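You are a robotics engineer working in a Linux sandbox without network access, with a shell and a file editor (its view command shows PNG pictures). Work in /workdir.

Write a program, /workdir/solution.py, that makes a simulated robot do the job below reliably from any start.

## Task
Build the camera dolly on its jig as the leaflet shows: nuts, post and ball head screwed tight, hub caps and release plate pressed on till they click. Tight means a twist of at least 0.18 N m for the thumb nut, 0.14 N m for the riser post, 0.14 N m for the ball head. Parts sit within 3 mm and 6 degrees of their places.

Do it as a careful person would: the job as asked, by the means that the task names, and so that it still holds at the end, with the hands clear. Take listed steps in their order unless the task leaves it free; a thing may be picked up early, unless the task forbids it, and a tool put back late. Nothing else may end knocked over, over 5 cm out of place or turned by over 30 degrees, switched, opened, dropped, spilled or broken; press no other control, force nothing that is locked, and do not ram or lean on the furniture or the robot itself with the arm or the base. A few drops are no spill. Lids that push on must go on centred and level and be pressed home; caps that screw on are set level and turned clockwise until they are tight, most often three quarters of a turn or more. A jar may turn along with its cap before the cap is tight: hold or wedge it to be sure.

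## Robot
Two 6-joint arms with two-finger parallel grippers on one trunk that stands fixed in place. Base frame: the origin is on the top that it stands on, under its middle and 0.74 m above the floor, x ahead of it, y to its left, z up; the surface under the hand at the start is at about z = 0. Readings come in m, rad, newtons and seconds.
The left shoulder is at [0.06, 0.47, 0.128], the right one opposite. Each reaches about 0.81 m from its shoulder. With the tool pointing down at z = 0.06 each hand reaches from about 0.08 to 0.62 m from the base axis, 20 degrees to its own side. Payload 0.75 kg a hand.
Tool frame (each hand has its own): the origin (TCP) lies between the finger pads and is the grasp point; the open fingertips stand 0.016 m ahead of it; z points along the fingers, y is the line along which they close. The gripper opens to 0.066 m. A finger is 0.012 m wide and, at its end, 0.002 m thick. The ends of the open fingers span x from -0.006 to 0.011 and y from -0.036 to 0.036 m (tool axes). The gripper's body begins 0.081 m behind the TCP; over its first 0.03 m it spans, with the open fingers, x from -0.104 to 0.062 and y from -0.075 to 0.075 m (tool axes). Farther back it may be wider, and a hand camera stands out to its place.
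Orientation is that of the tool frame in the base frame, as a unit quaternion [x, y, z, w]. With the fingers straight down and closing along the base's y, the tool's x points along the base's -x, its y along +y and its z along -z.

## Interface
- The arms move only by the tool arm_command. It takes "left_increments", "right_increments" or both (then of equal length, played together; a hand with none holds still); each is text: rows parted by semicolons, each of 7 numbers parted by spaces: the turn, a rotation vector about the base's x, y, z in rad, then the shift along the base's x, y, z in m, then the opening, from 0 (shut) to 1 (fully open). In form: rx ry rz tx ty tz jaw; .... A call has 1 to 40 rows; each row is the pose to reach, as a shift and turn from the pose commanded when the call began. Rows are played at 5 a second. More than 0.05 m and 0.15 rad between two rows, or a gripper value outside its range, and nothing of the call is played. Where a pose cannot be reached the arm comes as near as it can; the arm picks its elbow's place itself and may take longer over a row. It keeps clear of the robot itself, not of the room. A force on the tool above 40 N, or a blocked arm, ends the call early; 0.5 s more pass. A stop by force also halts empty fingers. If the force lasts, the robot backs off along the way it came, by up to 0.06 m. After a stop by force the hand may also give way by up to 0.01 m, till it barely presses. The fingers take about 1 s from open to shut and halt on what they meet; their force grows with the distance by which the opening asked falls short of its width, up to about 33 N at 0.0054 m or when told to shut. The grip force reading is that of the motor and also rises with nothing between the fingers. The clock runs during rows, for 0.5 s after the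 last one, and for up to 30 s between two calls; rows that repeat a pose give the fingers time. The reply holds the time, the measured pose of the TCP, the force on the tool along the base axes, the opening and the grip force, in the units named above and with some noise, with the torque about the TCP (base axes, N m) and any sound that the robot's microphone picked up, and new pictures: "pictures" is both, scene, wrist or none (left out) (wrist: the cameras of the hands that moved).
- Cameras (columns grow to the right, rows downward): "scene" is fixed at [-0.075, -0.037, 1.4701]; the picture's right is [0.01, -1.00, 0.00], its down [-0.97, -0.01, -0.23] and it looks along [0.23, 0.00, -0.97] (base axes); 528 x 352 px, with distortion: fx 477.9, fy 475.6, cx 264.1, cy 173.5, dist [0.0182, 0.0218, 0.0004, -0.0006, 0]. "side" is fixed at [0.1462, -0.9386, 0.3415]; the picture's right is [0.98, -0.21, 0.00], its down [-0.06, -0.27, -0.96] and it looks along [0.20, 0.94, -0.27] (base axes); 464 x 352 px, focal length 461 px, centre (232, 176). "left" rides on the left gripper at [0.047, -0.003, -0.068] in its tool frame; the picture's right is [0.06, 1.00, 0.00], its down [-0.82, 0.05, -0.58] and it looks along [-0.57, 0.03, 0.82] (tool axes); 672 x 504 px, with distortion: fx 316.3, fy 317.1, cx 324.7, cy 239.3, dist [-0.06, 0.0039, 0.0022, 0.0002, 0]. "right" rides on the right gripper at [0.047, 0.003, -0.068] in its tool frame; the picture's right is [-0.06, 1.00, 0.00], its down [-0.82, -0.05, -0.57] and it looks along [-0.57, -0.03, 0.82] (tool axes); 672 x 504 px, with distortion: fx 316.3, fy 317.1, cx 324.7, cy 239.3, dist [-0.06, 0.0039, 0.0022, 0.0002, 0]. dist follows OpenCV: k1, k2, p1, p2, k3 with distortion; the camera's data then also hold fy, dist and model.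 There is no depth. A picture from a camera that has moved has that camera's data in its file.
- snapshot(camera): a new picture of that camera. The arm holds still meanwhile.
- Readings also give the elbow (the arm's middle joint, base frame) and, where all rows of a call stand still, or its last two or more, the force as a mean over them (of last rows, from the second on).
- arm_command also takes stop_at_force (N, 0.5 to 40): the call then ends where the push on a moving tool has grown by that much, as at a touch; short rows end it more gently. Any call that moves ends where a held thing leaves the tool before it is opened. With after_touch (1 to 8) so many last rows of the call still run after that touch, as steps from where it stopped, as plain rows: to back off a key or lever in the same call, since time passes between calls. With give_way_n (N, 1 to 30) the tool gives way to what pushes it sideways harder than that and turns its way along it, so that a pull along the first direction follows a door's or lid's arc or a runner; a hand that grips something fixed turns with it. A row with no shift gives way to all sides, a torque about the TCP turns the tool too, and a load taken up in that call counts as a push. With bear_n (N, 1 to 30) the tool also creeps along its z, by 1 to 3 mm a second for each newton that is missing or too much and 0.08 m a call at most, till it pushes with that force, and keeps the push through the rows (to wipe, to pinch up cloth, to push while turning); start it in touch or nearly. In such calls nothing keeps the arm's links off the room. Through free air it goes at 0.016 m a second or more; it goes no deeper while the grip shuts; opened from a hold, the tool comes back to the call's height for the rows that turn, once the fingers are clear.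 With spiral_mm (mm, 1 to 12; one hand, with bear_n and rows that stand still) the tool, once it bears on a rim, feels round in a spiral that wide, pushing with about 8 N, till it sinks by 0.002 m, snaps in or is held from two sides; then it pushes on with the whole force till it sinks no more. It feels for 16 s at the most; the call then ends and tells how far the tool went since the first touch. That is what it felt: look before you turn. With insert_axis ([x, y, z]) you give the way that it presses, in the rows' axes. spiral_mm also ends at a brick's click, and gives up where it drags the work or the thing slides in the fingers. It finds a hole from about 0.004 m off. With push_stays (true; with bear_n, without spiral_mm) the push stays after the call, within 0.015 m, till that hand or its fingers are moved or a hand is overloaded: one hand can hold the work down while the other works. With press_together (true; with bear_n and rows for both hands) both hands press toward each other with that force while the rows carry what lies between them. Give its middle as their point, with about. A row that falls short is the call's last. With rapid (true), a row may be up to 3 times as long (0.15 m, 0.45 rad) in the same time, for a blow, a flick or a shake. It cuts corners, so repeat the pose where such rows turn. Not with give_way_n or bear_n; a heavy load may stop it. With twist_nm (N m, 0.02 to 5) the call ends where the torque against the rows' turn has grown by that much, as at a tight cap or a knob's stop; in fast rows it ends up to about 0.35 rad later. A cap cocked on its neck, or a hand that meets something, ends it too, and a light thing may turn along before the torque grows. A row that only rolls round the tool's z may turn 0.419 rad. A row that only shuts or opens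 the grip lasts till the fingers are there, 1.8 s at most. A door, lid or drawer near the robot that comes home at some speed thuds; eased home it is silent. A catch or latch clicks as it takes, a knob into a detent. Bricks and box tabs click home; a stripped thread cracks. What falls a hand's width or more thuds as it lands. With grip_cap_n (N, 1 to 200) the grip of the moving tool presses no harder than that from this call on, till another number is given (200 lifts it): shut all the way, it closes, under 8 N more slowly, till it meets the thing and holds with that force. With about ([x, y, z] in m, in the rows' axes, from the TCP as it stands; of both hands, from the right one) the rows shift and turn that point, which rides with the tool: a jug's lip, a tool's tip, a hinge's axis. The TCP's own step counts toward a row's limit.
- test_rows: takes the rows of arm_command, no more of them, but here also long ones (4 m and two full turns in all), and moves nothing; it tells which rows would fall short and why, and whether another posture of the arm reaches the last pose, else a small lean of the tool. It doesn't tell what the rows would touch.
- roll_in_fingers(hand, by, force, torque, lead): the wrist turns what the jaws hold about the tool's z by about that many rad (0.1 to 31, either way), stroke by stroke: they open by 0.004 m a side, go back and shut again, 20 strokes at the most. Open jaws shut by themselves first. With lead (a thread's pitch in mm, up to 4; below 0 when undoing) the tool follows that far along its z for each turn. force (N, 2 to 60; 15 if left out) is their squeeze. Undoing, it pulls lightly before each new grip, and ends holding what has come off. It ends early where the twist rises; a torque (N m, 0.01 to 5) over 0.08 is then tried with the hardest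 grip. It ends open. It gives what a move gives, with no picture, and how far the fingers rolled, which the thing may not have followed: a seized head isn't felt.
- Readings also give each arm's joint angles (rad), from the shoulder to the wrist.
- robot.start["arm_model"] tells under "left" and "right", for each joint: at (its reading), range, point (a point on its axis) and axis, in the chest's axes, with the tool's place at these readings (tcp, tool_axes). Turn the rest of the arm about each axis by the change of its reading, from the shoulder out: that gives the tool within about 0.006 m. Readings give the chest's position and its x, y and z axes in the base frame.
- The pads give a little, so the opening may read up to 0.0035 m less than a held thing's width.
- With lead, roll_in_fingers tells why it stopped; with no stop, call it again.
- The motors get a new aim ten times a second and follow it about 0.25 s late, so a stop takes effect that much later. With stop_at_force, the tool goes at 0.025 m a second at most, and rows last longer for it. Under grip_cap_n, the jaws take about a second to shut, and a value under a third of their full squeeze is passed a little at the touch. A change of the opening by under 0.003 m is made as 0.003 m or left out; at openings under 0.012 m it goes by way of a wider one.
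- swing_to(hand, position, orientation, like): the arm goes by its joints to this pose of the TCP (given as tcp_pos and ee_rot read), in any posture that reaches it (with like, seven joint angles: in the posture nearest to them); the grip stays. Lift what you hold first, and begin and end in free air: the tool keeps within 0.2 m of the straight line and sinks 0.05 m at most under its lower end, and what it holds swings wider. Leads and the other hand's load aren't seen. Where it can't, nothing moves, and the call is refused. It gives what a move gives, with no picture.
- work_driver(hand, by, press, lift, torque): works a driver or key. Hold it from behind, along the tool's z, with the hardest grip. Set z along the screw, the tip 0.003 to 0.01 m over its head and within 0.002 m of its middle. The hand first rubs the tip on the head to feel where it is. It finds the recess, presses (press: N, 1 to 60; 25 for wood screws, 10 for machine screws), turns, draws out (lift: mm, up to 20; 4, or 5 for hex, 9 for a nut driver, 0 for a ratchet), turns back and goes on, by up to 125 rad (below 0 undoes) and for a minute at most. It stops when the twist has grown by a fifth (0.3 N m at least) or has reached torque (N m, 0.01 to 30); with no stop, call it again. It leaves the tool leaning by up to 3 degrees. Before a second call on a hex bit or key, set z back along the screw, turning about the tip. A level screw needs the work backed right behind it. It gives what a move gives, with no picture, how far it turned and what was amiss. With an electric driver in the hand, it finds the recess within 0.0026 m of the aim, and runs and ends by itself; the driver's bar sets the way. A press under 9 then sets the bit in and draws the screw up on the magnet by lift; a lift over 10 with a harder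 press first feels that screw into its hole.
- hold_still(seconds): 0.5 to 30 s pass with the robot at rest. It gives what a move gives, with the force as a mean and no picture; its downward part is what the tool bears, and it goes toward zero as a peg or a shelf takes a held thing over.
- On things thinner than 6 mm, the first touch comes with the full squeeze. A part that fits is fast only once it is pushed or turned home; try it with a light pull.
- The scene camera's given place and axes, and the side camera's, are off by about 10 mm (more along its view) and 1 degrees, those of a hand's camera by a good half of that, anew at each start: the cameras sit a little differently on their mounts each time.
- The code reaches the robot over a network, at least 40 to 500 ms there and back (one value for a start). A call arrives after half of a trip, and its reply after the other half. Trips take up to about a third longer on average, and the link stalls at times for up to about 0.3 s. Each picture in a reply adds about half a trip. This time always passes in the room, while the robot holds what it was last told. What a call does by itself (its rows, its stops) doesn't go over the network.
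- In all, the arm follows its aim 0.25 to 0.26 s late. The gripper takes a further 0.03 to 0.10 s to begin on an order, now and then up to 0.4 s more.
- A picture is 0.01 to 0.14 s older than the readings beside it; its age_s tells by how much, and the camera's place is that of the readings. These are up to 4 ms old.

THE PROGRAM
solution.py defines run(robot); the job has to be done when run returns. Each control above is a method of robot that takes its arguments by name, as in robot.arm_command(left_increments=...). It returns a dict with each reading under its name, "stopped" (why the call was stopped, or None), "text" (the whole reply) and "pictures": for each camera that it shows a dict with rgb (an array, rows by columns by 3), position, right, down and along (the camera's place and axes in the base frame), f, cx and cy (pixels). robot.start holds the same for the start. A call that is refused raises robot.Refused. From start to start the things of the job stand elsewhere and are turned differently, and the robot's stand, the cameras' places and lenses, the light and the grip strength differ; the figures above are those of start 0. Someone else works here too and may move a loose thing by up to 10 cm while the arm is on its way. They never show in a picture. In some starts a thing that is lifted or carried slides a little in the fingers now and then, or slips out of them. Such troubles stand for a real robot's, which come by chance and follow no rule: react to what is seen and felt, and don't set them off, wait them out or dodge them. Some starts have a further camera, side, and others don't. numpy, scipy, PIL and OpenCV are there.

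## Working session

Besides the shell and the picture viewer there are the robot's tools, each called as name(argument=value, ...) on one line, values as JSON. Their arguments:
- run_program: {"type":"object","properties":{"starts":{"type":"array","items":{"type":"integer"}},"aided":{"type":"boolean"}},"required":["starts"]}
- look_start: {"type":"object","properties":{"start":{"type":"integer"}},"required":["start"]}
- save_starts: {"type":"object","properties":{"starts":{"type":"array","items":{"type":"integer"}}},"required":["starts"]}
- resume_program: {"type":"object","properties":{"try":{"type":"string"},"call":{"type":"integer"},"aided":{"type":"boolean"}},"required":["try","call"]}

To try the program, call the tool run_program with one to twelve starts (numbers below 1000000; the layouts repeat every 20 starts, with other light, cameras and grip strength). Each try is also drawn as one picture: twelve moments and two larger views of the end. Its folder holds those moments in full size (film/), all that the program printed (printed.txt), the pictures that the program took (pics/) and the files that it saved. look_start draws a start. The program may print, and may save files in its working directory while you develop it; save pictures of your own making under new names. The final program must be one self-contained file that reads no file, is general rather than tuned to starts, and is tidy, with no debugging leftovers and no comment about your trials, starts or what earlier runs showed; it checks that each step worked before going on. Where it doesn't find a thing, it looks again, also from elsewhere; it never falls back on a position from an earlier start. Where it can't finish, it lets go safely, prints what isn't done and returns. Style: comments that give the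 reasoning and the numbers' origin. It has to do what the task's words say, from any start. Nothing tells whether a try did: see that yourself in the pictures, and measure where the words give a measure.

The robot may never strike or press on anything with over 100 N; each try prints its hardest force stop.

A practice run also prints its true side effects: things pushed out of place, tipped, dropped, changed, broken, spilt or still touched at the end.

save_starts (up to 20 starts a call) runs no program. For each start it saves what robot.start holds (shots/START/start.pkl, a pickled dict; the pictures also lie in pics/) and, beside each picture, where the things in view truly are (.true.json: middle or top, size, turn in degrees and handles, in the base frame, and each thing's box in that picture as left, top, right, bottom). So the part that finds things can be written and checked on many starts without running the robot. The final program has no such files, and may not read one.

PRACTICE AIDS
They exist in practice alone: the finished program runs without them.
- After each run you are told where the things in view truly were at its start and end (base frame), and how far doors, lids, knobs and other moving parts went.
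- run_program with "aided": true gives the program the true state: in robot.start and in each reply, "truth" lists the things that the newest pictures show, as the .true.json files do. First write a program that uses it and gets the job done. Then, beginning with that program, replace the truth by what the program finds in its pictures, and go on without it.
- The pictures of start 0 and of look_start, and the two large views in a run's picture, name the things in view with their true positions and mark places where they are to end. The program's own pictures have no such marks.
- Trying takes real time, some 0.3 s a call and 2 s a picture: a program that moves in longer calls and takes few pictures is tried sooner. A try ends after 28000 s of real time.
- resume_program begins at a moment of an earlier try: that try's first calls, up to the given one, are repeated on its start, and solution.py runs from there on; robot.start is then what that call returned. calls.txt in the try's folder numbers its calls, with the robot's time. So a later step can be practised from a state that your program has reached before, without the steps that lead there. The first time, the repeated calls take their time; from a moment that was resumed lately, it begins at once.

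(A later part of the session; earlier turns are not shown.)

run_program(starts=[43,44,45,47,48,49,50,54,55,56,58,59])

```text
start 43: the program ran to its end; ended at 1128 s after 519 calls; force stops 0; side effects: none; picture: runs/022_start43/film.png
truly, at the start (base frame, m): dolly axle middle [0.464, 0.234, 0.018], turned -155.0 degrees; skate wheel middle [0.32, 0.125, 0.037], turned 0.0 degrees; skate wheel middle [0.32, -0.175, 0.037], turned 0.0 degrees; dolly axle middle [0.375, -0.416, 0.019], turned -81.0 degrees; skate wheel middle [0.32, 0.195, 0.037], turned 0.0 degrees; skate wheel middle [0.32, -0.245, 0.037], turned 0.0 degrees; thumb nut middle [0.274, 0.255, 0.018], turned 99.0 degrees; hub cap middle [0.235, 0.125, 0.019], turned 19.0 degrees; hub cap middle [0.235, -0.175, 0.019], turned 19.0 degrees; thumb nut middle [0.431, -0.433, 0.012], turned 2.0 degrees; hub cap middle [0.235, 0.195, 0.019], turned 19.0 degrees; hub cap middle [0.235, -0.245, 0.019], turned 19.0 degrees; riser post middle [0.249, 0.325, 0.024], turned -156.0 degrees; ball head middle [0.504, -0.285, 0.02], turned -108.0 degrees; release plate middle [0.241, -0.298, 0.018], turned 100.0 degrees; dolly deck middle [0.315, -0.025, 0.051], turned -90.0 degrees
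truly, at the end (base frame, m): dolly axle middle [0.247, -0.026, 0.05], turned 90.0 degrees; skate wheel middle [0.382, 0.022, 0.049], turned 0.0 degrees; skate wheel middle [0.382, -0.071, 0.05], turned 180.0 degrees; dolly axle middle [0.382, -0.025, 0.05], turned -90.0 degrees; skate wheel middle [0.247, 0.02, 0.05], turned 0.0 degrees; skate wheel middle [0.247, -0.072, 0.05], turned 0.0 degrees; thumb nut middle [0.382, -0.025, 0.065], turned -133.0 degrees; hub cap middle [0.382, 0.041, 0.05], turned 164.0 degrees; hub cap middle [0.247, -0.093, 0.05], turned 1.0 degrees; thumb nut middle [0.246, -0.025, 0.065], turned 94.0 degrees; hub cap middle [0.247, 0.04, 0.05], turned 177.0 degrees; hub cap middle [0.382, -0.092, 0.05], turned 1.0 degrees; riser post middle [0.314, -0.025, 0.067], turned -61.0 degrees; ball head middle [0.314, -0.025, 0.11], turned 19.0 degrees; release plate middle [0.314, -0.025, 0.142], turned -160.0 degrees; white plug middle [0.319, -0.505, 0.006], turned -179.0 degrees
axle: the axle is not where it was
wheel: the wheel is not home

start 44: the program ran to its end; ended at 1061 s after 519 calls; force stops 0; side effects: none; picture: runs/022_start44/film.png
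truly, at the start (base frame, m): dolly axle middle [0.423, 0.09, 0.019], turned 60.0 degrees; skate wheel middle [0.32, 0.125, 0.037], turned 0.0 degrees; skate wheel middle [0.32, -0.175, 0.037], turned 0.0 degrees; dolly axle middle [0.415, -0.215, 0.019], turned -90.0 degrees; skate wheel middle [0.32, 0.195, 0.037], turned 0.0 degrees; skate wheel middle [0.32, -0.245, 0.037], turned 0.0 degrees; thumb nut middle [0.251, 0.325, 0.018], turned 38.0 degrees; hub cap middle [0.235, 0.125, 0.019], turned 19.0 degrees; hub cap middle [0.235, -0.175, 0.019], turned 19.0 degrees; thumb nut middle [0.292, -0.308, 0.018], turned 103.0 degrees; hub cap middle [0.235, 0.195, 0.019], turned 19.0 degrees; hub cap middle [0.235, -0.245, 0.019], turned 19.0 degrees; riser post middle [0.185, 0.181, 0.024], turned 5.0 degrees; ball head middle [0.487, -0.293, 0.024], turned -126.0 degrees; release plate middle [0.19, -0.398, 0.018], turned -104.0 degrees; dolly deck middle [0.315, -0.025, 0.051], turned -90.0 degrees
truly, at the end (base frame, m): dolly axle middle [0.247, -0.026, 0.05], turned 90.0 degrees; skate wheel middle [0.383, 0.022, 0.049], turned 0.0 degrees; skate wheel middle [0.383, -0.072, 0.05], turned 180.0 degrees; dolly axle middle [0.383, -0.026, 0.05], turned -90.0 degrees; skate wheel middle [0.247, 0.02, 0.049], turned 180.0 degrees; skate wheel middle [0.247, -0.072, 0.05], turned 0.0 degrees; thumb nut middle [0.247, -0.026, 0.065], turned 141.0 degrees; hub cap middle [0.247, 0.04, 0.05], turned 2.0 degrees; hub cap middle [0.383, -0.092, 0.05], turned 5.0 degrees; thumb nut middle [0.383, -0.026, 0.065], turned -104.0 degrees; hub cap middle [0.383, 0.041, 0.05], turned 7.0 degrees; hub cap middle [0.247, -0.093, 0.05], turned 3.0 degrees; riser post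 middle [0.315, -0.026, 0.067], turned 115.0 degrees; ball head middle [0.315, -0.026, 0.11], turned -69.0 degrees; release plate middle [0.315, -0.026, 0.142], turned 112.0 degrees; white plug middle [0.319, -0.505, 0.006], turned -179.0 degrees
release plate: there is no way to take the release plate to its place

start 45: the program ran to its end; ended at 1124 s after 518 calls; force stops 0; side effects: none; picture: runs/022_start45/film.png
truly, at the start (base frame, m): dolly axle middle [0.441, 0.087, 0.019], turned 87.0 degrees; skate wheel middle [0.32, 0.075, 0.037], turned 0.0 degrees; skate wheel middle [0.32, -0.225, 0.037], turned 0.0 degrees; dolly axle middle [0.391, -0.336, 0.019], turned 109.0 degrees; skate wheel middle [0.32, 0.145, 0.037], turned 0.0 degrees; skate wheel middle [0.32, -0.295, 0.037], turned 0.0 degrees; thumb nut middle [0.154, 0.073, 0.007], turned -152.0 degrees; hub cap middle [0.235, 0.075, 0.019], turned 19.0 degrees; hub cap middle [0.235, -0.225, 0.019], turned 19.0 degrees; thumb nut middle [0.473, -0.472, 0.009], turned 123.0 degrees; hub cap middle [0.235, 0.145, 0.019], turned 19.0 degrees; hub cap middle [0.235, -0.295, 0.019], turned 19.0 degrees; riser post middle [0.325, 0.213, 0.024], turned -39.0 degrees; ball head middle [0.484, -0.332, 0.02], turned 17.0 degrees; release plate middle [0.181, -0.151, 0.018], turned 93.0 degrees; dolly deck middle [0.315, -0.075, 0.051], turned -90.0 degrees
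truly, at the end (base frame, m): dolly axle middle [0.247, -0.075, 0.05], turned 89.0 degrees; skate wheel middle [0.248, -0.029, 0.049], turned 179.0 degrees; skate wheel middle [0.383, -0.122, 0.049], turned 179.0 degrees; dolly axle middle [0.383, -0.076, 0.05], turned 89.0 degrees; skate wheel middle [0.384, -0.03, 0.05], turned -1.0 degrees; skate wheel middle [0.247, -0.121, 0.05], turned 179.0 degrees; thumb nut middle [0.247, -0.074, 0.065], turned 14.0 degrees; hub cap middle [0.248, -0.009, 0.05], turned 179.0 degrees; hub cap middle [0.246, -0.142, 0.05], turned 1.0 degrees; thumb nut middle [0.383, -0.076, 0.065], turned -48.0 degrees; hub cap middle [0.384, -0.01, 0.05], turned 179.0 degrees; hub cap middle [0.383, -0.143, 0.05], turned 178.0 degrees; riser post middle [0.315, -0.075, 0.067], turned -60.0 degrees; ball head middle [0.315, -0.075, 0.11], turned -67.0 degrees; release plate middle [0.315, -0.075, 0.142], turned 111.0 degrees; red plug middle [0.311, 0.395, 0.007], turned -2.0 degrees
axle: the right arm was stopped: stopped in row 4 (right hand): the held thing left the tool; the commanded pose is now the measured one
riser post: the right arm was stopped: stopped in row 4 (right hand): the held thing left the tool; the commanded pose is now the measured one

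start 47: the program ran to its end; ended at 1154 s after 538 calls; force stops 0; side effects: none; picture: runs/022_start47/film.png
truly, at the start (base frame, m): dolly axle middle [0.445, 0.175, 0.019], turned 125.0 degrees; skate wheel middle [0.32, 0.225, 0.037], turned 0.0 degrees; skate wheel middle [0.32, -0.075, 0.037], turned 0.0 degrees; dolly axle middle [0.415, -0.115, 0.019], turned -90.0 degrees; skate wheel middle [0.32, 0.295, 0.037], turned 0.0 degrees; skate wheel middle [0.32, -0.145, 0.037], turned 0.0 degrees; thumb nut middle [0.231, 0.335, 0.018], turned -102.0 degrees; hub cap middle [0.235, 0.225, 0.019], turned 19.0 degrees; hub cap middle [0.235, -0.075, 0.019], turned 19.0 degrees; thumb nut middle [0.289, -0.302, 0.018], turned -117.0 degrees; hub cap middle [0.235, 0.295, 0.019], turned 19.0 degrees; hub cap middle [0.235, -0.145, 0.019], turned 19.0 degrees; riser post middle [0.369, 0.439, 0.024], turned 135.0 degrees; ball head middle [0.47, -0.267, 0.028], turned 18.0 degrees; release plate middle [0.15, -0.164, 0.013], turned -58.0 degrees; dolly deck middle [0.315, 0.075, 0.051], turned -90.0 degrees
truly, at the end (base frame, m): dolly axle middle [0.384, 0.074, 0.05], turned 90.0 degrees; skate wheel middle [0.384, 0.12, 0.05], turned 180.0 degrees; skate wheel middle [0.247, 0.03, 0.05], turned -1.0 degrees; dolly axle middle [0.248, 0.076, 0.05], turned -91.0 degrees; skate wheel middle [0.248, 0.122, 0.05], turned -1.0 degrees; skate wheel middle [0.383, 0.028, 0.05], turned 180.0 degrees; thumb nut middle [0.384, 0.074, 0.065], turned 19.0 degrees; hub cap middle [0.383, 0.008, 0.05], turned 1.0 degrees; thumb nut middle [0.248, 0.076, 0.065], turned 53.0 degrees; hub cap middle [0.384, 0.141, 0.05], turned 1.0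 degrees; hub cap middle [0.247, 0.01, 0.05], turned 3.0 degrees; riser post middle [0.316, 0.075, 0.067], turned 167.0 degrees; ball head middle [0.316, 0.075, 0.11], turned -101.0 degrees; release plate middle [0.316, 0.075, 0.142], turned 79.0 degrees; white plug middle [0.319, -0.405, 0.006], turned -179.0 degrees; white plug middle [0.361, -0.405, 0.006], turned -179.0 degrees

start 48: the program ran to its end; ended at 1109 s after 537 calls; force stops 0; side effects: none; picture: runs/022_start48/film.png
truly, at the start (base frame, m): dolly axle middle [0.384, 0.155, 0.019], turned -83.0 degrees; skate wheel middle [0.32, 0.075, 0.037], turned 0.0 degrees; skate wheel middle [0.32, -0.225, 0.037], turned 0.0 degrees; dolly axle middle [0.497, -0.322, 0.011], turned -13.0 degrees; skate wheel middle [0.32, 0.145, 0.037], turned 0.0 degrees; skate wheel middle [0.32, -0.295, 0.037], turned 0.0 degrees; thumb nut middle [0.432, 0.268, 0.018], turned -73.0 degrees; hub cap middle [0.235, 0.075, 0.019], turned 19.0 degrees; hub cap middle [0.235, -0.225, 0.019], turned 19.0 degrees; thumb nut middle [0.3, -0.402, 0.018], turned -38.0 degrees; hub cap middle [0.235, 0.145, 0.019], turned 19.0 degrees; hub cap middle [0.235, -0.295, 0.019], turned 19.0 degrees; riser post middle [0.239, 0.254, 0.024], turned -27.0 degrees; ball head middle [0.394, -0.413, 0.031], turned -112.0 degrees; release plate middle [0.243, -0.355, 0.018], turned -109.0 degrees; dolly deck middle [0.315, -0.075, 0.051], turned -90.0 degrees
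truly, at the end (base frame, m): dolly axle middle [0.247, -0.074, 0.05], turned -91.0 degrees; skate wheel middle [0.248, -0.028, 0.049], turned 179.0 degrees; skate wheel middle [0.382, -0.122, 0.05], turned 179.0 degrees; dolly axle middle [0.383, -0.076, 0.05], turned 89.0 degrees; skate wheel middle [0.384, -0.03, 0.049], turned -1.0 degrees; skate wheel middle [0.247, -0.12, 0.05], turned -1.0 degrees; thumb nut middle [0.247, -0.074, 0.065], turned 11.0 degrees; hub cap middle [0.248, -0.008, 0.05], turned 173.0 degrees; hub cap middle [0.246, -0.141, 0.05], turned 176.0 degrees; thumb nut middle [0.383, -0.076, 0.065], turned 125.0 degrees; hub cap middle [0.384, -0.01, 0.05], turned 178.0 degrees; hub cap middle [0.382, -0.143, 0.05], turned -1.0 degrees; riser post middle [0.315, -0.075, 0.067], turned -50.0 degrees; ball head middle [0.315, -0.075, 0.11], turned -163.0 degrees; release plate middle [0.315, -0.075, 0.142], turned 17.0 degrees; white plug middle [0.319, -0.555, 0.006], turned -179.0 degrees
hub cap: the hub cap is not where it was
hub cap: the hub cap is not where it was

start 49: the program ran to its end; ended at 1086 s after 537 calls; force stops 0; side effects: none; picture: runs/022_start49/film.png
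truly, at the start (base frame, m): dolly axle middle [0.487, 0.32, 0.019], turned -124.0 degrees; skate wheel middle [0.37, 0.225, 0.037], turned 0.0 degrees; skate wheel middle [0.37, -0.075, 0.037], turned 0.0 degrees; dolly axle middle [0.44, -0.189, 0.019], turned 173.0 degrees; skate wheel middle [0.37, 0.295, 0.037], turned 0.0 degrees; skate wheel middle [0.37, -0.145, 0.037], turned 0.0 degrees; thumb nut middle [0.399, 0.427, 0.018], turned 143.0 degrees; hub cap middle [0.285, 0.225, 0.019], turned 19.0 degrees; hub cap middle [0.285, -0.075, 0.019], turned 19.0 degrees; thumb nut middle [0.397, -0.309, 0.018], turned 56.0 degrees; hub cap middle [0.285, 0.295, 0.019], turned 19.0 degrees; hub cap middle [0.285, -0.145, 0.019], turned 19.0 degrees; riser post middle [0.27, 0.356, 0.024], turned 147.0 degrees; ball head middle [0.491, -0.275, 0.031], turned 113.0 degrees; release plate middle [0.191, -0.055, 0.007], turned -156.0 degrees; dolly deck middle [0.365, 0.075, 0.051], turned -90.0 degrees
truly, at the end (base frame, m): dolly axle middle [0.433, 0.076, 0.05], turned 90.0 degrees; skate wheel middle [0.433, 0.122, 0.049], turned 0.0 degrees; skate wheel middle [0.296, 0.03, 0.049], turned 180.0 degrees; dolly axle middle [0.296, 0.076, 0.05], turned -90.0 degrees; skate wheel middle [0.296, 0.122, 0.049], turned 180.0 degrees; skate wheel middle [0.433, 0.03, 0.05], turned 0.0 degrees; thumb nut middle [0.433, 0.076, 0.065], turned -143.0 degrees; hub cap middle [0.433, 0.143, 0.05], turned 172.0 degrees; hub cap middle [0.433, 0.01, 0.05], turned 1.0 degrees; thumb nut middle [0.297, 0.076, 0.065], turned -98.0 degrees; hub cap middle [0.297, 0.142, 0.05], turned 1.0 degrees; hub cap middle [0.296, 0.009, 0.05], turned 174.0 degrees; riser post middle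 [0.365, 0.076, 0.067], turned -128.0 degrees; ball head middle [0.365, 0.076, 0.11], turned -81.0 degrees; release plate middle [0.365, 0.076, 0.142], turned -82.0 degrees; white plug middle [0.369, -0.405, 0.006], turned -179.0 degrees

start 50: the program ran to its end; ended at 1224 s after 572 calls; force stops 1, the hardest at 40 N; side effects: none; picture: runs/022_start50/film.png
truly, at the start (base frame, m): dolly axle middle [0.307, 0.104, 0.019], turned 160.0 degrees; skate wheel middle [0.32, 0.175, 0.037], turned 0.0 degrees; skate wheel middle [0.32, -0.125, 0.037], turned 0.0 degrees; dolly axle middle [0.423, -0.26, 0.019], turned 179.0 degrees; skate wheel middle [0.32, 0.245, 0.037], turned 0.0 degrees; skate wheel middle [0.32, -0.195, 0.037], turned 0.0 degrees; thumb nut middle [0.436, 0.417, 0.018], turned -142.0 degrees; hub cap middle [0.235, 0.175, 0.019], turned 19.0 degrees; hub cap middle [0.235, -0.125, 0.019], turned 19.0 degrees; thumb nut middle [0.342, -0.408, 0.007], turned -5.0 degrees; hub cap middle [0.235, 0.245, 0.019], turned 19.0 degrees; hub cap middle [0.235, -0.195, 0.019], turned 19.0 degrees; riser post middle [0.31, 0.415, 0.024], turned -132.0 degrees; ball head middle [0.446, -0.35, 0.031], turned 39.0 degrees; release plate middle [0.166, -0.271, 0.017], turned 124.0 degrees; dolly deck middle [0.315, 0.025, 0.051], turned -90.0 degrees
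truly, at the end (base frame, m): dolly axle middle [0.384, 0.025, 0.05], turned 90.0 degrees; skate wheel middle [0.384, 0.071, 0.049], turned 0.0 degrees; skate wheel middle [0.383, -0.021, 0.05], turned 180.0 degrees; dolly axle middle [0.247, 0.025, 0.05], turned -90.0 degrees; skate wheel middle [0.248, 0.071, 0.05], turned 0.0 degrees; skate wheel middle [0.247, -0.021, 0.05], turned 0.0 degrees; thumb nut middle [0.383, 0.025, 0.065], turned -45.0 degrees; hub cap middle [0.384, 0.091, 0.05], turned 1.0 degrees; hub cap middle [0.383, -0.042, 0.05], turned 1.0 degrees; thumb nut middle [0.247, 0.025, 0.065], turned 119.0 degrees; hub cap middle [0.248, 0.092, 0.05], turned 177.0 degrees; hub cap middle [0.247, -0.041, 0.05], turned 169.0 degrees; riser post middle [0.315, 0.025, 0.067], turned 141.0 degrees; ball head middle [0.315, 0.025, 0.11], turned -97.0 degrees; release plate middle [0.315, 0.025, 0.142], turned -96.0 degrees; white plug middle [0.319, -0.455, 0.006], turned -179.0 degrees
hub cap: the hub cap does not go on

start 54: the program ran to its end; ended at 1315 s after 531 calls; force stops 0; side effects: none; picture: runs/022_start54/film.png
truly, at the start (base frame, m): dolly axle middle [0.477, -0.048, 0.011], turned 97.0 degrees; skate wheel middle [0.32, 0.175, 0.037], turned 0.0 degrees; skate wheel middle [0.32, -0.125, 0.037], turned 0.0 degrees; dolly axle middle [0.51, -0.248, 0.011], turned -9.0 degrees; skate wheel middle [0.32, 0.245, 0.037], turned 0.0 degrees; skate wheel middle [0.32, -0.195, 0.037], turned 0.0 degrees; thumb nut middle [0.308, 0.39, 0.018], turned 159.0 degrees; hub cap middle [0.235, 0.175, 0.019], turned 19.0 degrees; hub cap middle [0.235, -0.125, 0.019], turned 19.0 degrees; thumb nut middle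 [0.41, -0.386, 0.009], turned -102.0 degrees; hub cap middle [0.235, 0.245, 0.019], turned 19.0 degrees; hub cap middle [0.235, -0.195, 0.019], turned 19.0 degrees; riser post middle [0.184, 0.162, 0.024], turned 52.0 degrees; ball head middle [0.489, -0.343, 0.02], turned -8.0 degrees; release plate middle [0.255, -0.267, 0.018], turned -143.0 degrees; dolly deck middle [0.315, 0.025, 0.051], turned -90.0 degrees
truly, at the end (base frame, m): dolly axle middle [0.247, 0.024, 0.05], turned 90.0 degrees; skate wheel middle [0.383, 0.071, 0.05], turned -180.0 degrees; skate wheel middle [0.383, -0.021, 0.05], turned -180.0 degrees; dolly axle middle [0.383, 0.025, 0.05], turned 90.0 degrees; skate wheel middle [0.247, 0.07, 0.05], turned 0.0 degrees; skate wheel middle [0.246, -0.022, 0.05], turned 0.0 degrees; thumb nut middle [0.383, 0.024, 0.065], turned -104.0 degrees; hub cap middle [0.383, 0.091, 0.05], turned 1.0 degrees; hub cap middle [0.246, -0.042, 0.05], turned 1.0 degrees; thumb nut middle [0.247, 0.024, 0.065], turned -170.0 degrees; hub cap middle [0.247, 0.091, 0.05], turned 179.0 degrees; hub cap middle [0.383, -0.042, 0.05], turned 3.0 degrees; riser post middle [0.315, 0.024, 0.067], turned 155.0 degrees; ball head middle [0.315, 0.024, 0.11], turned -67.0 degrees; release plate middle [0.315, 0.024, 0.142], turned -67.0 degrees; red plug middle [0.311, 0.495, 0.007], turned -2.0 degrees

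start 55: the program ran to its end; ended at 1155 s after 524 calls; force stops 0; side effects: none; picture: runs/022_start55/film.png
truly, at the start (base frame, m): dolly axle middle [0.371, 0.086, 0.019], turned 1.0 degrees; skate wheel middle [0.32, 0.175, 0.037], turned 0.0 degrees; skate wheel middle [0.32, -0.125, 0.037], turned 0.0 degrees; dolly axle middle [0.404, -0.226, 0.019], turned 104.0 degrees; skate wheel middle [0.32, 0.245, 0.037], turned 0.0 degrees; skate wheel middle [0.32, -0.195, 0.037], turned 0.0 degrees; thumb nut middle [0.173, 0.244, 0.018], turned -21.0 degrees; hub cap middle [0.235, 0.175, 0.019], turned 19.0 degrees; hub cap middle [0.235, -0.125, 0.019], turned 19.0 degrees; thumb nut middle [0.422, -0.389, 0.007], turned -32.0 degrees; hub cap middle [0.235, 0.245, 0.019], turned 19.0 degrees; hub cap middle [0.235, -0.195, 0.019], turned 19.0 degrees; riser post middle [0.21, 0.356, 0.024], turned 105.0 degrees; ball head middle [0.493, -0.227, 0.02], turned 81.0 degrees; release plate middle [0.212, -0.311, 0.018], turned -49.0 degrees; dolly deck middle [0.315, 0.025, 0.051], turned -90.0 degrees
truly, at the end (base frame, m): dolly axle middle [0.247, 0.026, 0.05], turned -91.0 degrees; skate wheel middle [0.384, 0.071, 0.049], turned -1.0 degrees; skate wheel middle [0.383, -0.021, 0.05], turned 179.0 degrees; dolly axle middle [0.384, 0.025, 0.05], turned 89.0 degrees; skate wheel middle [0.248, 0.072, 0.05], turned -1.0 degrees; skate wheel middle [0.247, -0.02, 0.05], turned -1.0 degrees; thumb nut middle [0.383, 0.025, 0.065], turned 123.0 degrees; hub cap middle [0.384, 0.092, 0.05], turned 0.0 degrees; hub cap middle [0.383, -0.041, 0.05], turned 2.0 degrees; thumb nut middle [0.247, 0.026, 0.065], turned 91.0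 degrees; hub cap middle [0.248, 0.092, 0.05], turned 1.0 degrees; hub cap middle [0.247, -0.041, 0.05], turned 178.0 degrees; riser post middle [0.315, 0.025, 0.067], turned -174.0 degrees; ball head middle [0.315, 0.025, 0.11], turned -98.0 degrees; release plate middle [0.315, 0.025, 0.142], turned 82.0 degrees; red plug middle [0.311, 0.495, 0.007], turned -2.0 degrees

start 56: the program ran to its end; ended at 1302 s after 578 calls; force stops 0; side effects: none; picture: runs/022_start56/film.png
truly, at the start (base frame, m): dolly axle middle [0.508, 0.11, 0.019], turned 83.0 degrees; skate wheel middle [0.37, 0.225, 0.037], turned 0.0 degrees; skate wheel middle [0.37, -0.075, 0.037], turned 0.0 degrees; dolly axle middle [0.411, -0.301, 0.019], turned 86.0 degrees; skate wheel middle [0.37, 0.295, 0.037], turned 0.0 degrees; skate wheel middle [0.37, -0.145, 0.037], turned 0.0 degrees; thumb nut middle [0.241, 0.262, 0.018], turned 129.0 degrees; hub cap middle [0.285, 0.225, 0.019], turned 19.0 degrees; hub cap middle [0.285, -0.075, 0.019], turned 19.0 degrees; thumb nut middle [0.352, -0.244, 0.018], turned -22.0 degrees; hub cap middle [0.285, 0.295, 0.019], turned 19.0 degrees; hub cap middle [0.285, -0.145, 0.019], turned 19.0 degrees; riser post middle [0.42, 0.384, 0.024], turned 144.0 degrees; ball head middle [0.549, -0.192, 0.02], turned 28.0 degrees; release plate middle [0.227, -0.103, 0.018], turned 173.0 degrees; dolly deck middle [0.365, 0.075, 0.051], turned -90.0 degrees
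truly, at the end (base frame, m): dolly axle middle [0.433, 0.075, 0.05], turned 90.0 degrees; skate wheel middle [0.433, 0.121, 0.049], turned 0.0 degrees; skate wheel middle [0.297, 0.027, 0.049], turned -180.0 degrees; dolly axle middle [0.297, 0.075, 0.05], turned 90.0 degrees; skate wheel middle [0.297, 0.121, 0.049], turned -180.0 degrees; skate wheel middle [0.433, 0.029, 0.049], turned 0.0 degrees; thumb nut middle [0.433, 0.075, 0.065], turned -100.0 degrees; hub cap middle [0.433, 0.142, 0.05], turned 179.0 degrees; hub cap middle [0.433, 0.009, 0.05], turned 178.0 degrees; thumb nut middle [0.297, 0.076, 0.065], turned -179.0 degrees; hub cap middle [0.297, 0.141, 0.05], turned 179.0 degrees; hub cap middle [0.297, 0.008, 0.05], turned 4.0 degrees; riser post middle [0.365, 0.075, 0.067], turned -150.0 degrees; ball head middle [0.365, 0.075, 0.11], turned -83.0 degrees; release plate middle [0.365, 0.075, 0.142], turned -83.0 degrees; red plug middle [0.361, 0.545, 0.007], turned -2.0 degrees
hub cap: the hub cap does not go on
hub cap: the hub cap is not where it was
hub cap: the hub cap is not where it was

start 58: the program ran to its end; ended at 1109 s after 513 calls; force stops 0; side effects: none; picture: runs/022_start58/film.png
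truly, at the start (base frame, m): dolly axle middle [0.506, 0.193, 0.019], turned -64.0 degrees; skate wheel middle [0.37, 0.125, 0.037], turned 0.0 degrees; skate wheel middle [0.37, -0.175, 0.037], turned 0.0 degrees; dolly axle middle [0.479, -0.228, 0.019], turned 38.0 degrees; skate wheel middle [0.37, 0.195, 0.037], turned 0.0 degrees; skate wheel middle [0.37, -0.245, 0.037], turned 0.0 degrees; thumb nut middle [0.4, 0.305, 0.018], turned 77.0 degrees; hub cap middle [0.285, 0.125, 0.019], turned 19.0 degrees; hub cap middle [0.285, -0.175, 0.019], turned 19.0 degrees; thumb nut middle [0.353, -0.382, 0.018], turned 103.0 degrees; hub cap middle [0.285, 0.195, 0.019], turned 19.0 degrees; hub cap middle [0.285, -0.245, 0.019], turned 19.0 degrees; riser post middle [0.297, 0.271, 0.024], turned 97.0 degrees; ball head middle [0.482, -0.312, 0.031], turned -175.0 degrees; release plate middle [0.303, -0.292, 0.018], turned 69.0 degrees; dolly deck middle [0.365, -0.025, 0.051], turned -90.0 degrees
truly, at the end (base frame, m): dolly axle middle [0.296, -0.026, 0.05], turned -90.0 degrees; skate wheel middle [0.432, 0.02, 0.049], turned 0.0 degrees; skate wheel middle [0.432, -0.072, 0.05], turned 180.0 degrees; dolly axle middle [0.432, -0.026, 0.05], turned 90.0 degrees; skate wheel middle [0.296, 0.02, 0.049], turned -180.0 degrees; skate wheel middle [0.297, -0.072, 0.05], turned -180.0 degrees; thumb nut middle [0.297, -0.026, 0.065], turned 178.0 degrees; hub cap middle [0.433, 0.04, 0.05], turned 179.0 degrees; hub cap middle [0.297, -0.093, 0.05], turned 179.0 degrees; thumb nut middle [0.433, -0.026, 0.065], turned -180.0 degrees; hub cap middle [0.296, 0.04, 0.05], turned 2.0 degrees; hub cap middle [0.432, -0.093, 0.05], turned 0.0 degrees; riser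 post middle [0.365, -0.026, 0.067], turned -66.0 degrees; ball head middle [0.365, -0.026, 0.11], turned 22.0 degrees; release plate middle [0.365, -0.026, 0.142], turned -158.0 degrees; white plug middle [0.369, -0.505, 0.006], turned -179.0 degrees

start 59: the program ran to its end; ended at 1325 s after 569 calls; force stops 0; side effects: none; picture: runs/022_start59/film.png
truly, at the start (base frame, m): dolly axle middle [0.419, -0.108, 0.019], turned 23.0 degrees; skate wheel middle [0.32, 0.175, 0.037], turned 0.0 degrees; skate wheel middle [0.32, -0.125, 0.037], turned 0.0 degrees; dolly axle middle [0.499, -0.23, 0.011], turned -168.0 degrees; skate wheel middle [0.32, 0.245, 0.037], turned 0.0 degrees; skate wheel middle [0.32, -0.195, 0.037], turned 0.0 degrees; thumb nut middle [0.174, 0.272, 0.018], turned -143.0 degrees; hub cap middle [0.235, 0.175, 0.019], turned 19.0 degrees; hub cap middle [0.235, -0.125, 0.019], turned 19.0 degrees; thumb nut middle [0.429, -0.389, 0.009], turned 129.0 degrees; hub cap middle [0.235, 0.245, 0.019], turned 19.0 degrees; hub cap middle [0.235, -0.195, 0.019], turned 19.0 degrees; riser post middle [0.349, 0.423, 0.023], turned -111.0 degrees; ball head middle [0.387, -0.246, 0.031], turned 119.0 degrees; release plate middle [0.167, -0.288, 0.018], turned 49.0 degrees; dolly deck middle [0.315, 0.025, 0.051], turned -90.0 degrees
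truly, at the end (base frame, m): dolly axle middle [0.247, 0.025, 0.05], turned 90.0 degrees; skate wheel middle [0.383, 0.071, 0.049], turned -1.0 degrees; skate wheel middle [0.382, -0.021, 0.05], turned 179.0 degrees; dolly axle middle [0.383, 0.025, 0.05], turned -91.0 degrees; skate wheel middle [0.247, 0.071, 0.05], turned 0.0 degrees; skate wheel middle [0.247, -0.021, 0.05], turned 0.0 degrees; thumb nut middle [0.383, 0.024, 0.065], turned -17.0 degrees; hub cap middle [0.248, 0.091, 0.05], turned 178.0 degrees; hub cap middle [0.247, -0.042, 0.05], turned 127.0 degrees; thumb nut middle [0.247, 0.025, 0.065], turned 63.0 degrees; hub cap middle [0.383, 0.091, 0.05], turned 178.0 degrees; hub cap middle [0.382, -0.042, 0.05], turned 6.0 degrees; riser post middle [0.315, 0.025, 0.067], turned 132.0 degrees; ball head middle [0.315, 0.025, 0.11], turned -52.0 degrees; release plate middle [0.315, 0.025, 0.142], turned -51.0 degrees; white plug middle [0.319, -0.455, 0.006], turned -179.0 degrees
hub cap: the hub cap does not go on
hub cap: the hub cap is not where it was
```

```bash
cd /workdir/runs/022_start43; ls; ls film; head -c 1500 calls.txt; echo; tail -n 8 calls.txt | cut -c1-300; grep -c . calls.txt; grep -i -c "click\|snap" calls.txt
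```

```text
calls.txt
film
film.png
pics
printed.txt
solution.py
00_0s.png
01_33s.png
02_111s.png
03_149s.png
04_194s.png
05_280s.png
06_346s.png
07_481s.png
08_599s.png
09_743s.png
10_1021s.png
11_1128s.png
1 1.0 s swing_to
2 2.1 s swing_to
3 5.2 s arm_command
4 13.9 s arm_command
5 15.9 s arm_command
6 18.2 s arm_command
7 23.1 s arm_command
8 25.9 s arm_command
9 33.2 s arm_command
10 38.0 s arm_command
11 46.6 s arm_command
12 48.9 s arm_command
13 53.8 s arm_command
14 56.6 s arm_command
15 62.9 s arm_command
16 70.1 s arm_command
17 102.9 s arm_command
18 107.0 s arm_command
19 110.8 s arm_command
20 115.8 s arm_command
21 120.5 s arm_command
22 130.2 s arm_command
23 131.3 s swing_to
24 133.5 s arm_command
25 135.1 s arm_command
26 136.8 s arm_command
27 140.8 s arm_command
28 142.1 s swing_to
29 144.1 s arm_command
30 145.5 s arm_command
31 146.8 s arm_command
32 147.8 s swing_to
33 149.2 s arm_command
34 150.6 s arm_command
35 154.6 s arm_command
36 156.1 s arm_command
37 157.1 s swing_to
38 159.3 s arm_command
39 163.0 s arm_command
40 167.6 s arm_command
41 168.7 s swing_to
42 171.1 s arm_command
43 172.8 s arm_command
44 174.3 s arm_command
45 181.6 s arm_command
46 182.8 s swing_to
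47 184.5 s arm_command
48 185.9 s arm_command
49 187.3 s arm_command
50 188.3 s swing_to
51 189.7 s arm_command
52 193.6 s arm_command
53 195.3 s arm_command
54 196.3 s swing_to
55 198.5 s arm_command
56 203.1 s arm_command
57 205.7 s arm_command
58 207.2 s arm_command
59 208.2 s swing_to
60 209.8 s arm_command
61 215.4 s arm_command
62 217.7 s arm_command
63 218.7 s swing_to
64 219.7 s arm_command
65 221.2 s arm_command
66 224.8 s arm_command
67 226.3 s arm_command
68 227.3 s swing_to
69 
512 1114.8 s arm_command
513 1116.2 s arm_command
514 1117.6 s arm_command
515 1119.0 s arm_command
516 1120.4 s arm_command
517 1121.3 s swing_to
518 1123.5 s arm_command
519 1127.5 s arm_command
519
0
```

View /workdir/runs/022_start45/film.png

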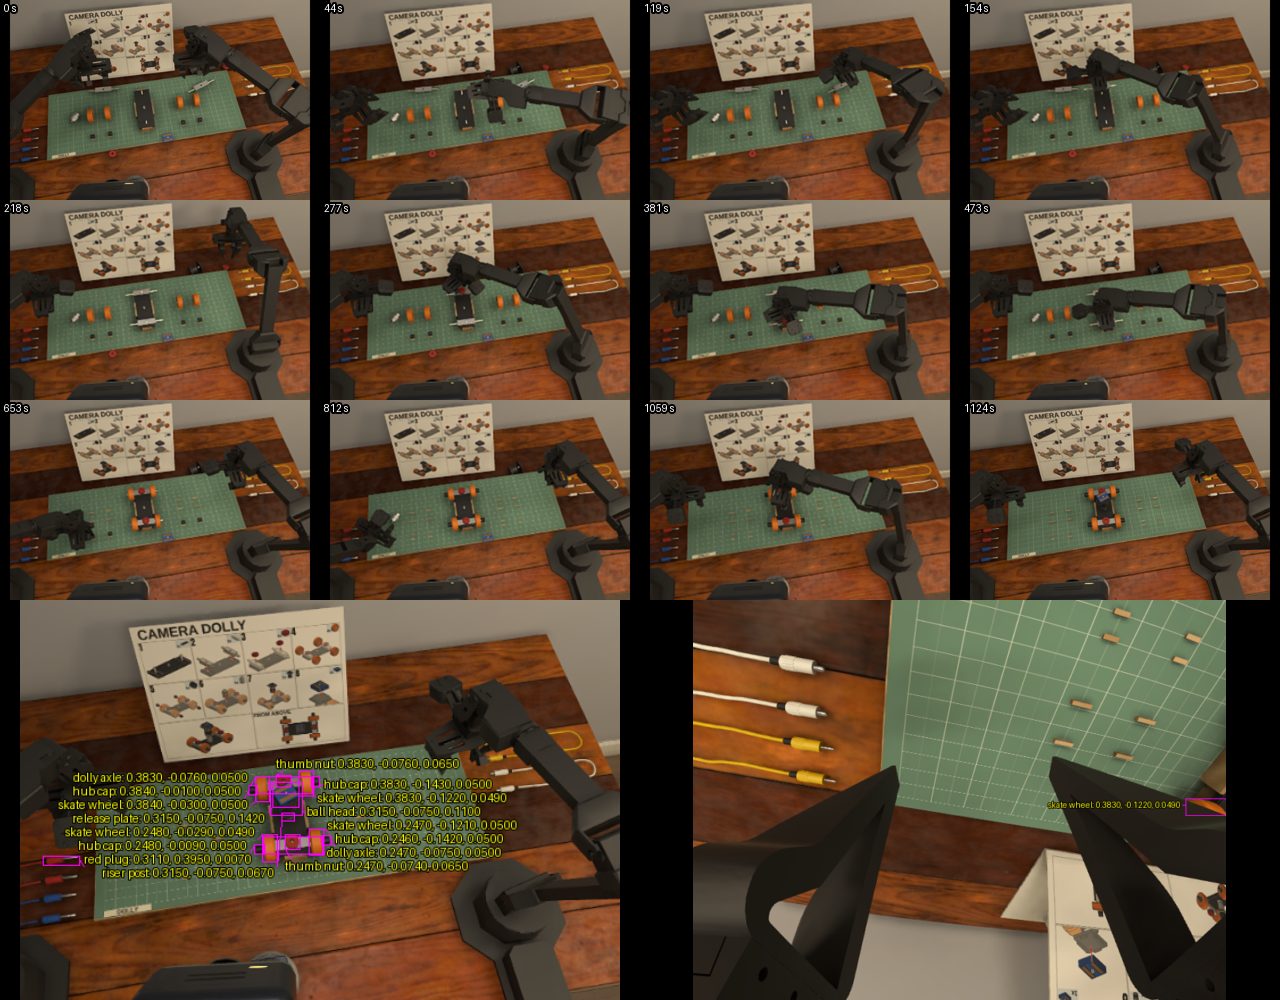

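```bash
cd /workdir/src; cat f_kind.py; grep -n "HEAD\b\|PLATE\b" c_shape.py; ls ../v | head -50; ls ../runs/022_start45/pics | head -20; ls ../runs
```

```text
# ---------------------------------------------------------------------------------------------
# The kinds of part: how they can lie and how they can be held
# ---------------------------------------------------------------------------------------------

STEEPEST = 58 * DEG     # tilted further, the hand meets the bench before the fingers meet a part


class Grasp:
    """The tool's pose T on a part: the pads' point pad (mm, tool frame) comes to at (mm, part
    frame), the fingers close along y and are pitched about it (degrees) from straight behind.
    Some grasps can mount the part. With some it is set down tipped, to fall flat by itself."""

    def __init__(self, at, y, pitch, width, pad=(3, 0, 11), cost=0.0, mounts=False, behind=EZ,
                 tip=None):
        R = axes(rot(y * pitch * DEG) @ -behind, y)
        self.T = pose(R, (at - R @ pad) * MM)
        self.width, self.cost, self.mounts, self.tip = width * MM, cost, mounts, tip


class Kind:
    """turns map the shape onto itself, and twins nearly do. rests are the directions in the
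    part that point up where it can be set down; others are those in which it may be found.
    A screwed part has a torque to reach and a thread's lead. gloss is the share of a polished
    part that, upright, may mirror the ground rather than show its own tint."""

    def __init__(self, name, shape, tint, turns, grasps, rests, others=(), twins=(), torque=0,
                 lead=0, gloss=0):
        self.name, self.shape, self.tint, self.gloss = name, shape, tint, gloss
        self.torque, self.lead = torque, lead * MM
        self.round, self.reversible = len(turns) > 4, turns[-1][2, 2] < 0
        self.turns, self.twins = (np.array([pose(R, shape.middle - R @ shape.middle) for R in Rs])
                                  for Rs in (turns, twins))
        self.grasps = [g for g in grasps if all(
            clearance(shape, np.eye(4), *finger, MM) > 0
            for finger in fingers(g.T, g.width + 3 * MM))]
        self.rests = [unit(up) for up in rests]
        self.ups = self.rests + [unit(up) for up in others]

    def lying(self, up, count):
        """Orientations with that direction up, all round the compass."""
        R = turn_onto(up, EZ) if up[2] > -0.999 else rot(EY * np.pi)
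        same = sum(norm(turn[:3, :3] @ up - up) < 1e-3 for turn in self.turns)
        return [rot(EZ * 2 * np.pi * k / count) @ R for k in range(max(count // same, 1))]

    def levelled(self, T):
        """A round part's pose, spun so that its y axis is level."""
        if not self.round or abs(T[2, 2]) > 0.999:
            return T
        return pose(axes(T[:3, 2], np.cross(EZ, T[:3, 2])), T[:3, 3])


def leaning(degrees, towards=EX):
    return EZ * np.cos(degrees * DEG) + towards * np.sin(degrees * DEG)


SPINS = [rot(EZ * k * 15 * DEG) for k in range(24)]
HALF_TURNS = [rot(axis * np.pi) for axis in (0 * EZ, EZ, EY, EX)]
PITCHES = range(-180, 180, 15)
ON_AXIS = (0, 0, 10)    # what is to be screwed is held on the axis that the wrist rolls about

# An axle that lies on its side is rolled past its tipping point (36 degrees) and let go.
AXLES = Kind('axle', AXLE, silver, HALF_TURNS,
             [Grasp((x, 0, 10.5), EY, pitch, 22, cost=abs(x) / 40, mounts=not x and abs(pitch) < 20)
              for x in (0, 14, -14, 27, -27) for pitch in (0, 15, -15, 35, -35)]
             + [Grasp((x, 5, 8), EZ, 0, 16, cost=abs(x) / 40, behind=EY,
                      tip=pose(rot(EX * 44 * DEG))) for x in (0, 20, -20)]
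             + [Grasp((x, 0, 8), EY, 0, 8, pad=(3, 0, 13), cost=2) for x in (46, -46)],
             [EZ], [EY])
NUTS = Kind('thumb nut', NUT, red, SPINS,
            [Grasp((0, 0, 10.5), EY, 0, 28, ON_AXIS, mounts=True)]
            + [Grasp((0, 0, 9.5 if abs(pitch) <= 90 else 6.3), EY, pitch, 28, (3, 0, 12))
               for pitch in PITCHES],
            [EZ, EX, -EX], [leaning(a) for a in (25, 50, 130, 155, 180)], HALF_TURNS[2:3],
            torque=0.18, lead=1)
# Wheels and caps go on with the hand leaning outward and its camera over the pin.
WHEELS = Kind('wheel', WHEEL, orange, SPINS + [R @ HALF_TURNS[2] for R in SPINS],
              [Grasp((0, 0, 11), EY, pitch, 52, (3, 0, 8), mounts=-80 < pitch < -40)
               for pitch in range(-90, 90, 15)], [EZ, EX, -EX])
CAPS = Kind('hub cap', CAP, black, SPINS,
            [Grasp((0, 0, 8), EY, pitch, 16.3, (3.5, 0, 13.8), mounts=-80 < pitch < -40)
             for pitch in PITCHES], [EZ, EX, -EX], [-EZ], HALF_TURNS[2:3])
POSTS = Kind('riser post', POST, silver, SPINS,
             [Grasp((0, 0, 25), EY, 0, 24.8, ON_AXIS, mounts=True)]
             + [Grasp((0, 0, 21), EY, pitch, 24.8, (3, 0, 10)) for pitch in PITCHES],
             [EZ, EX, -EX], [], HALF_TURNS[2:3], torque=0.14, lead=1.6, gloss=0.6)
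# The ball head lies on its base's rim and its clamp's edge, 78 degrees from upright.
HEADS = Kind('ball head', HEAD, black, HALF_TURNS[:2],
             [Grasp((0, 0, 50), y, 0, width, ON_AXIS, mounts=True)
              for y, width in ((EY, 43.4), (EX, 46.7))]
             + [Grasp((0, 0, 50), y, pitch, width, (3, 0, 9), cost=1.5)
                for y, width in ((EY, 43.4), (EX, 46.7)) for pitch in PITCHES]
             + [Grasp((0, 0, 20), R[:, 0], pitch * s, 34.2, (3, 0, 10))
                for R in SPINS[:12] for pitch in (42, 50, 65, 80, 130) for s in (1, -1)],
             [EZ] + [leaning(78, way) for way in (EX, EY, -EX, -EY)],
             [-EZ, leaning(68, unit(EX + EY)), leaning(68, unit(EX - EY))], SPINS[1:12],
             torque=0.14, lead=1.6)
# The plate goes on held by its ends, where the clamp's stops are lower than its rails.
PLATES = Kind('release plate', PLATE, blue, HALF_TURNS[:2],
              [Grasp((0, 0, 7), EX, 0, 40, (3, 0, 12.6), mounts=True)]
              + [Grasp((0, 0, 7), y, pitch, width, (3, 0, 14))
                 for y, width in ((EY, 34), (EX, 40)) for pitch in PITCHES],
              [EZ, EX, EY, -EX, -EY], [leaning(a, way) for a in (22, 162) for way in (EX, EY)],
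              [rot(EZ * 90 * DEG), *HALF_TURNS[2:]])
DECKS = Kind('deck', DECK, lambda rgb: np.maximum(black(rgb), silver(rgb)), HALF_TURNS[:1], [], [])
COUNTS = {AXLES: 2, NUTS: 2, WHEELS: 4, CAPS: 4, POSTS: 1, HEADS: 1, PLATES: 1}


class Part:
    """seat is the seat that it is on, if any; it is mounted once it is known to be fast there."""

    def __init__(self, kind, T):
        self.kind, self.shape, self.T = kind, kind.shape, T
        self.seat, self.mounted = None, False

    @property
    def middle(self):
        return carry(self.T, self.shape.middle)
105:HEAD = Shape(rod((34.2, 0), (34.2, 33), (26, 36)), rod((23, 36), (17, 40), (10, 42.5)),
110:PLATE = Shape(block(40, 34, (0, 9)), rod((6.4, 9), (6.4, 14.3)),
016_start1.pk
016_start11.pk
016_start15.pk
016_start17.pk
016_start22.pk
016_start7.pk
a.png
b.png
m0.png
m2.png
m5.png
m_left.png
m_right.png
scenes0.png
scenes1.png
v015.pkl
000_left.json
000_left.png
000_right.json
000_right.png
000_scene.json
000_scene.png
000_side.json
000_side.png
006_left.json
006_left.png
007_left.json
007_left.png
008_left.json
008_left.png
010_left.json
010_left.png
011_left.json
011_left.png
013_left.json
013_left.png
002_start2
003_start0
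004_start0
004_start2
004_start5
005_start0
006_start0
007_start0
008_start0
009_start0
010_start0
011_start0
012_start0
012_start1
012_start10
012_start14
012_start15
012_start17
012_start2
012_start3
013_start0
014_start0
015_start0
015_start18
015_start6
016_start0
016_start1
016_start10
016_start11
016_start14
016_start15
016_start17
016_start18
016_start2
016_start22
016_start3
016_start7
017_start0
017_start14
017_start17
017_start18
017_start2
017_start7
018_start0
018_start14
018_start17
018_start18
018_start2
018_start7
019_start0
019_start1
019_start10
019_start11
019_start14
019_start15
019_start17
019_start18
019_start2
019_start22
019_start3
019_start7
020_start0
020_start1
020_start10
020_start11
020_start14
020_start15
020_start17
020_start18
020_start2
020_start3
020_start5
020_start7
021_start20
021_start21
021_start22
021_start24
021_start26
021_start28
021_start29
021_start30
021_start31
021_start32
021_start33
021_start37
022_start43
022_start44
022_start45
022_start47
022_start48
022_start49
022_start50
022_start54
022_start55
022_start56
022_start58
022_start59
```

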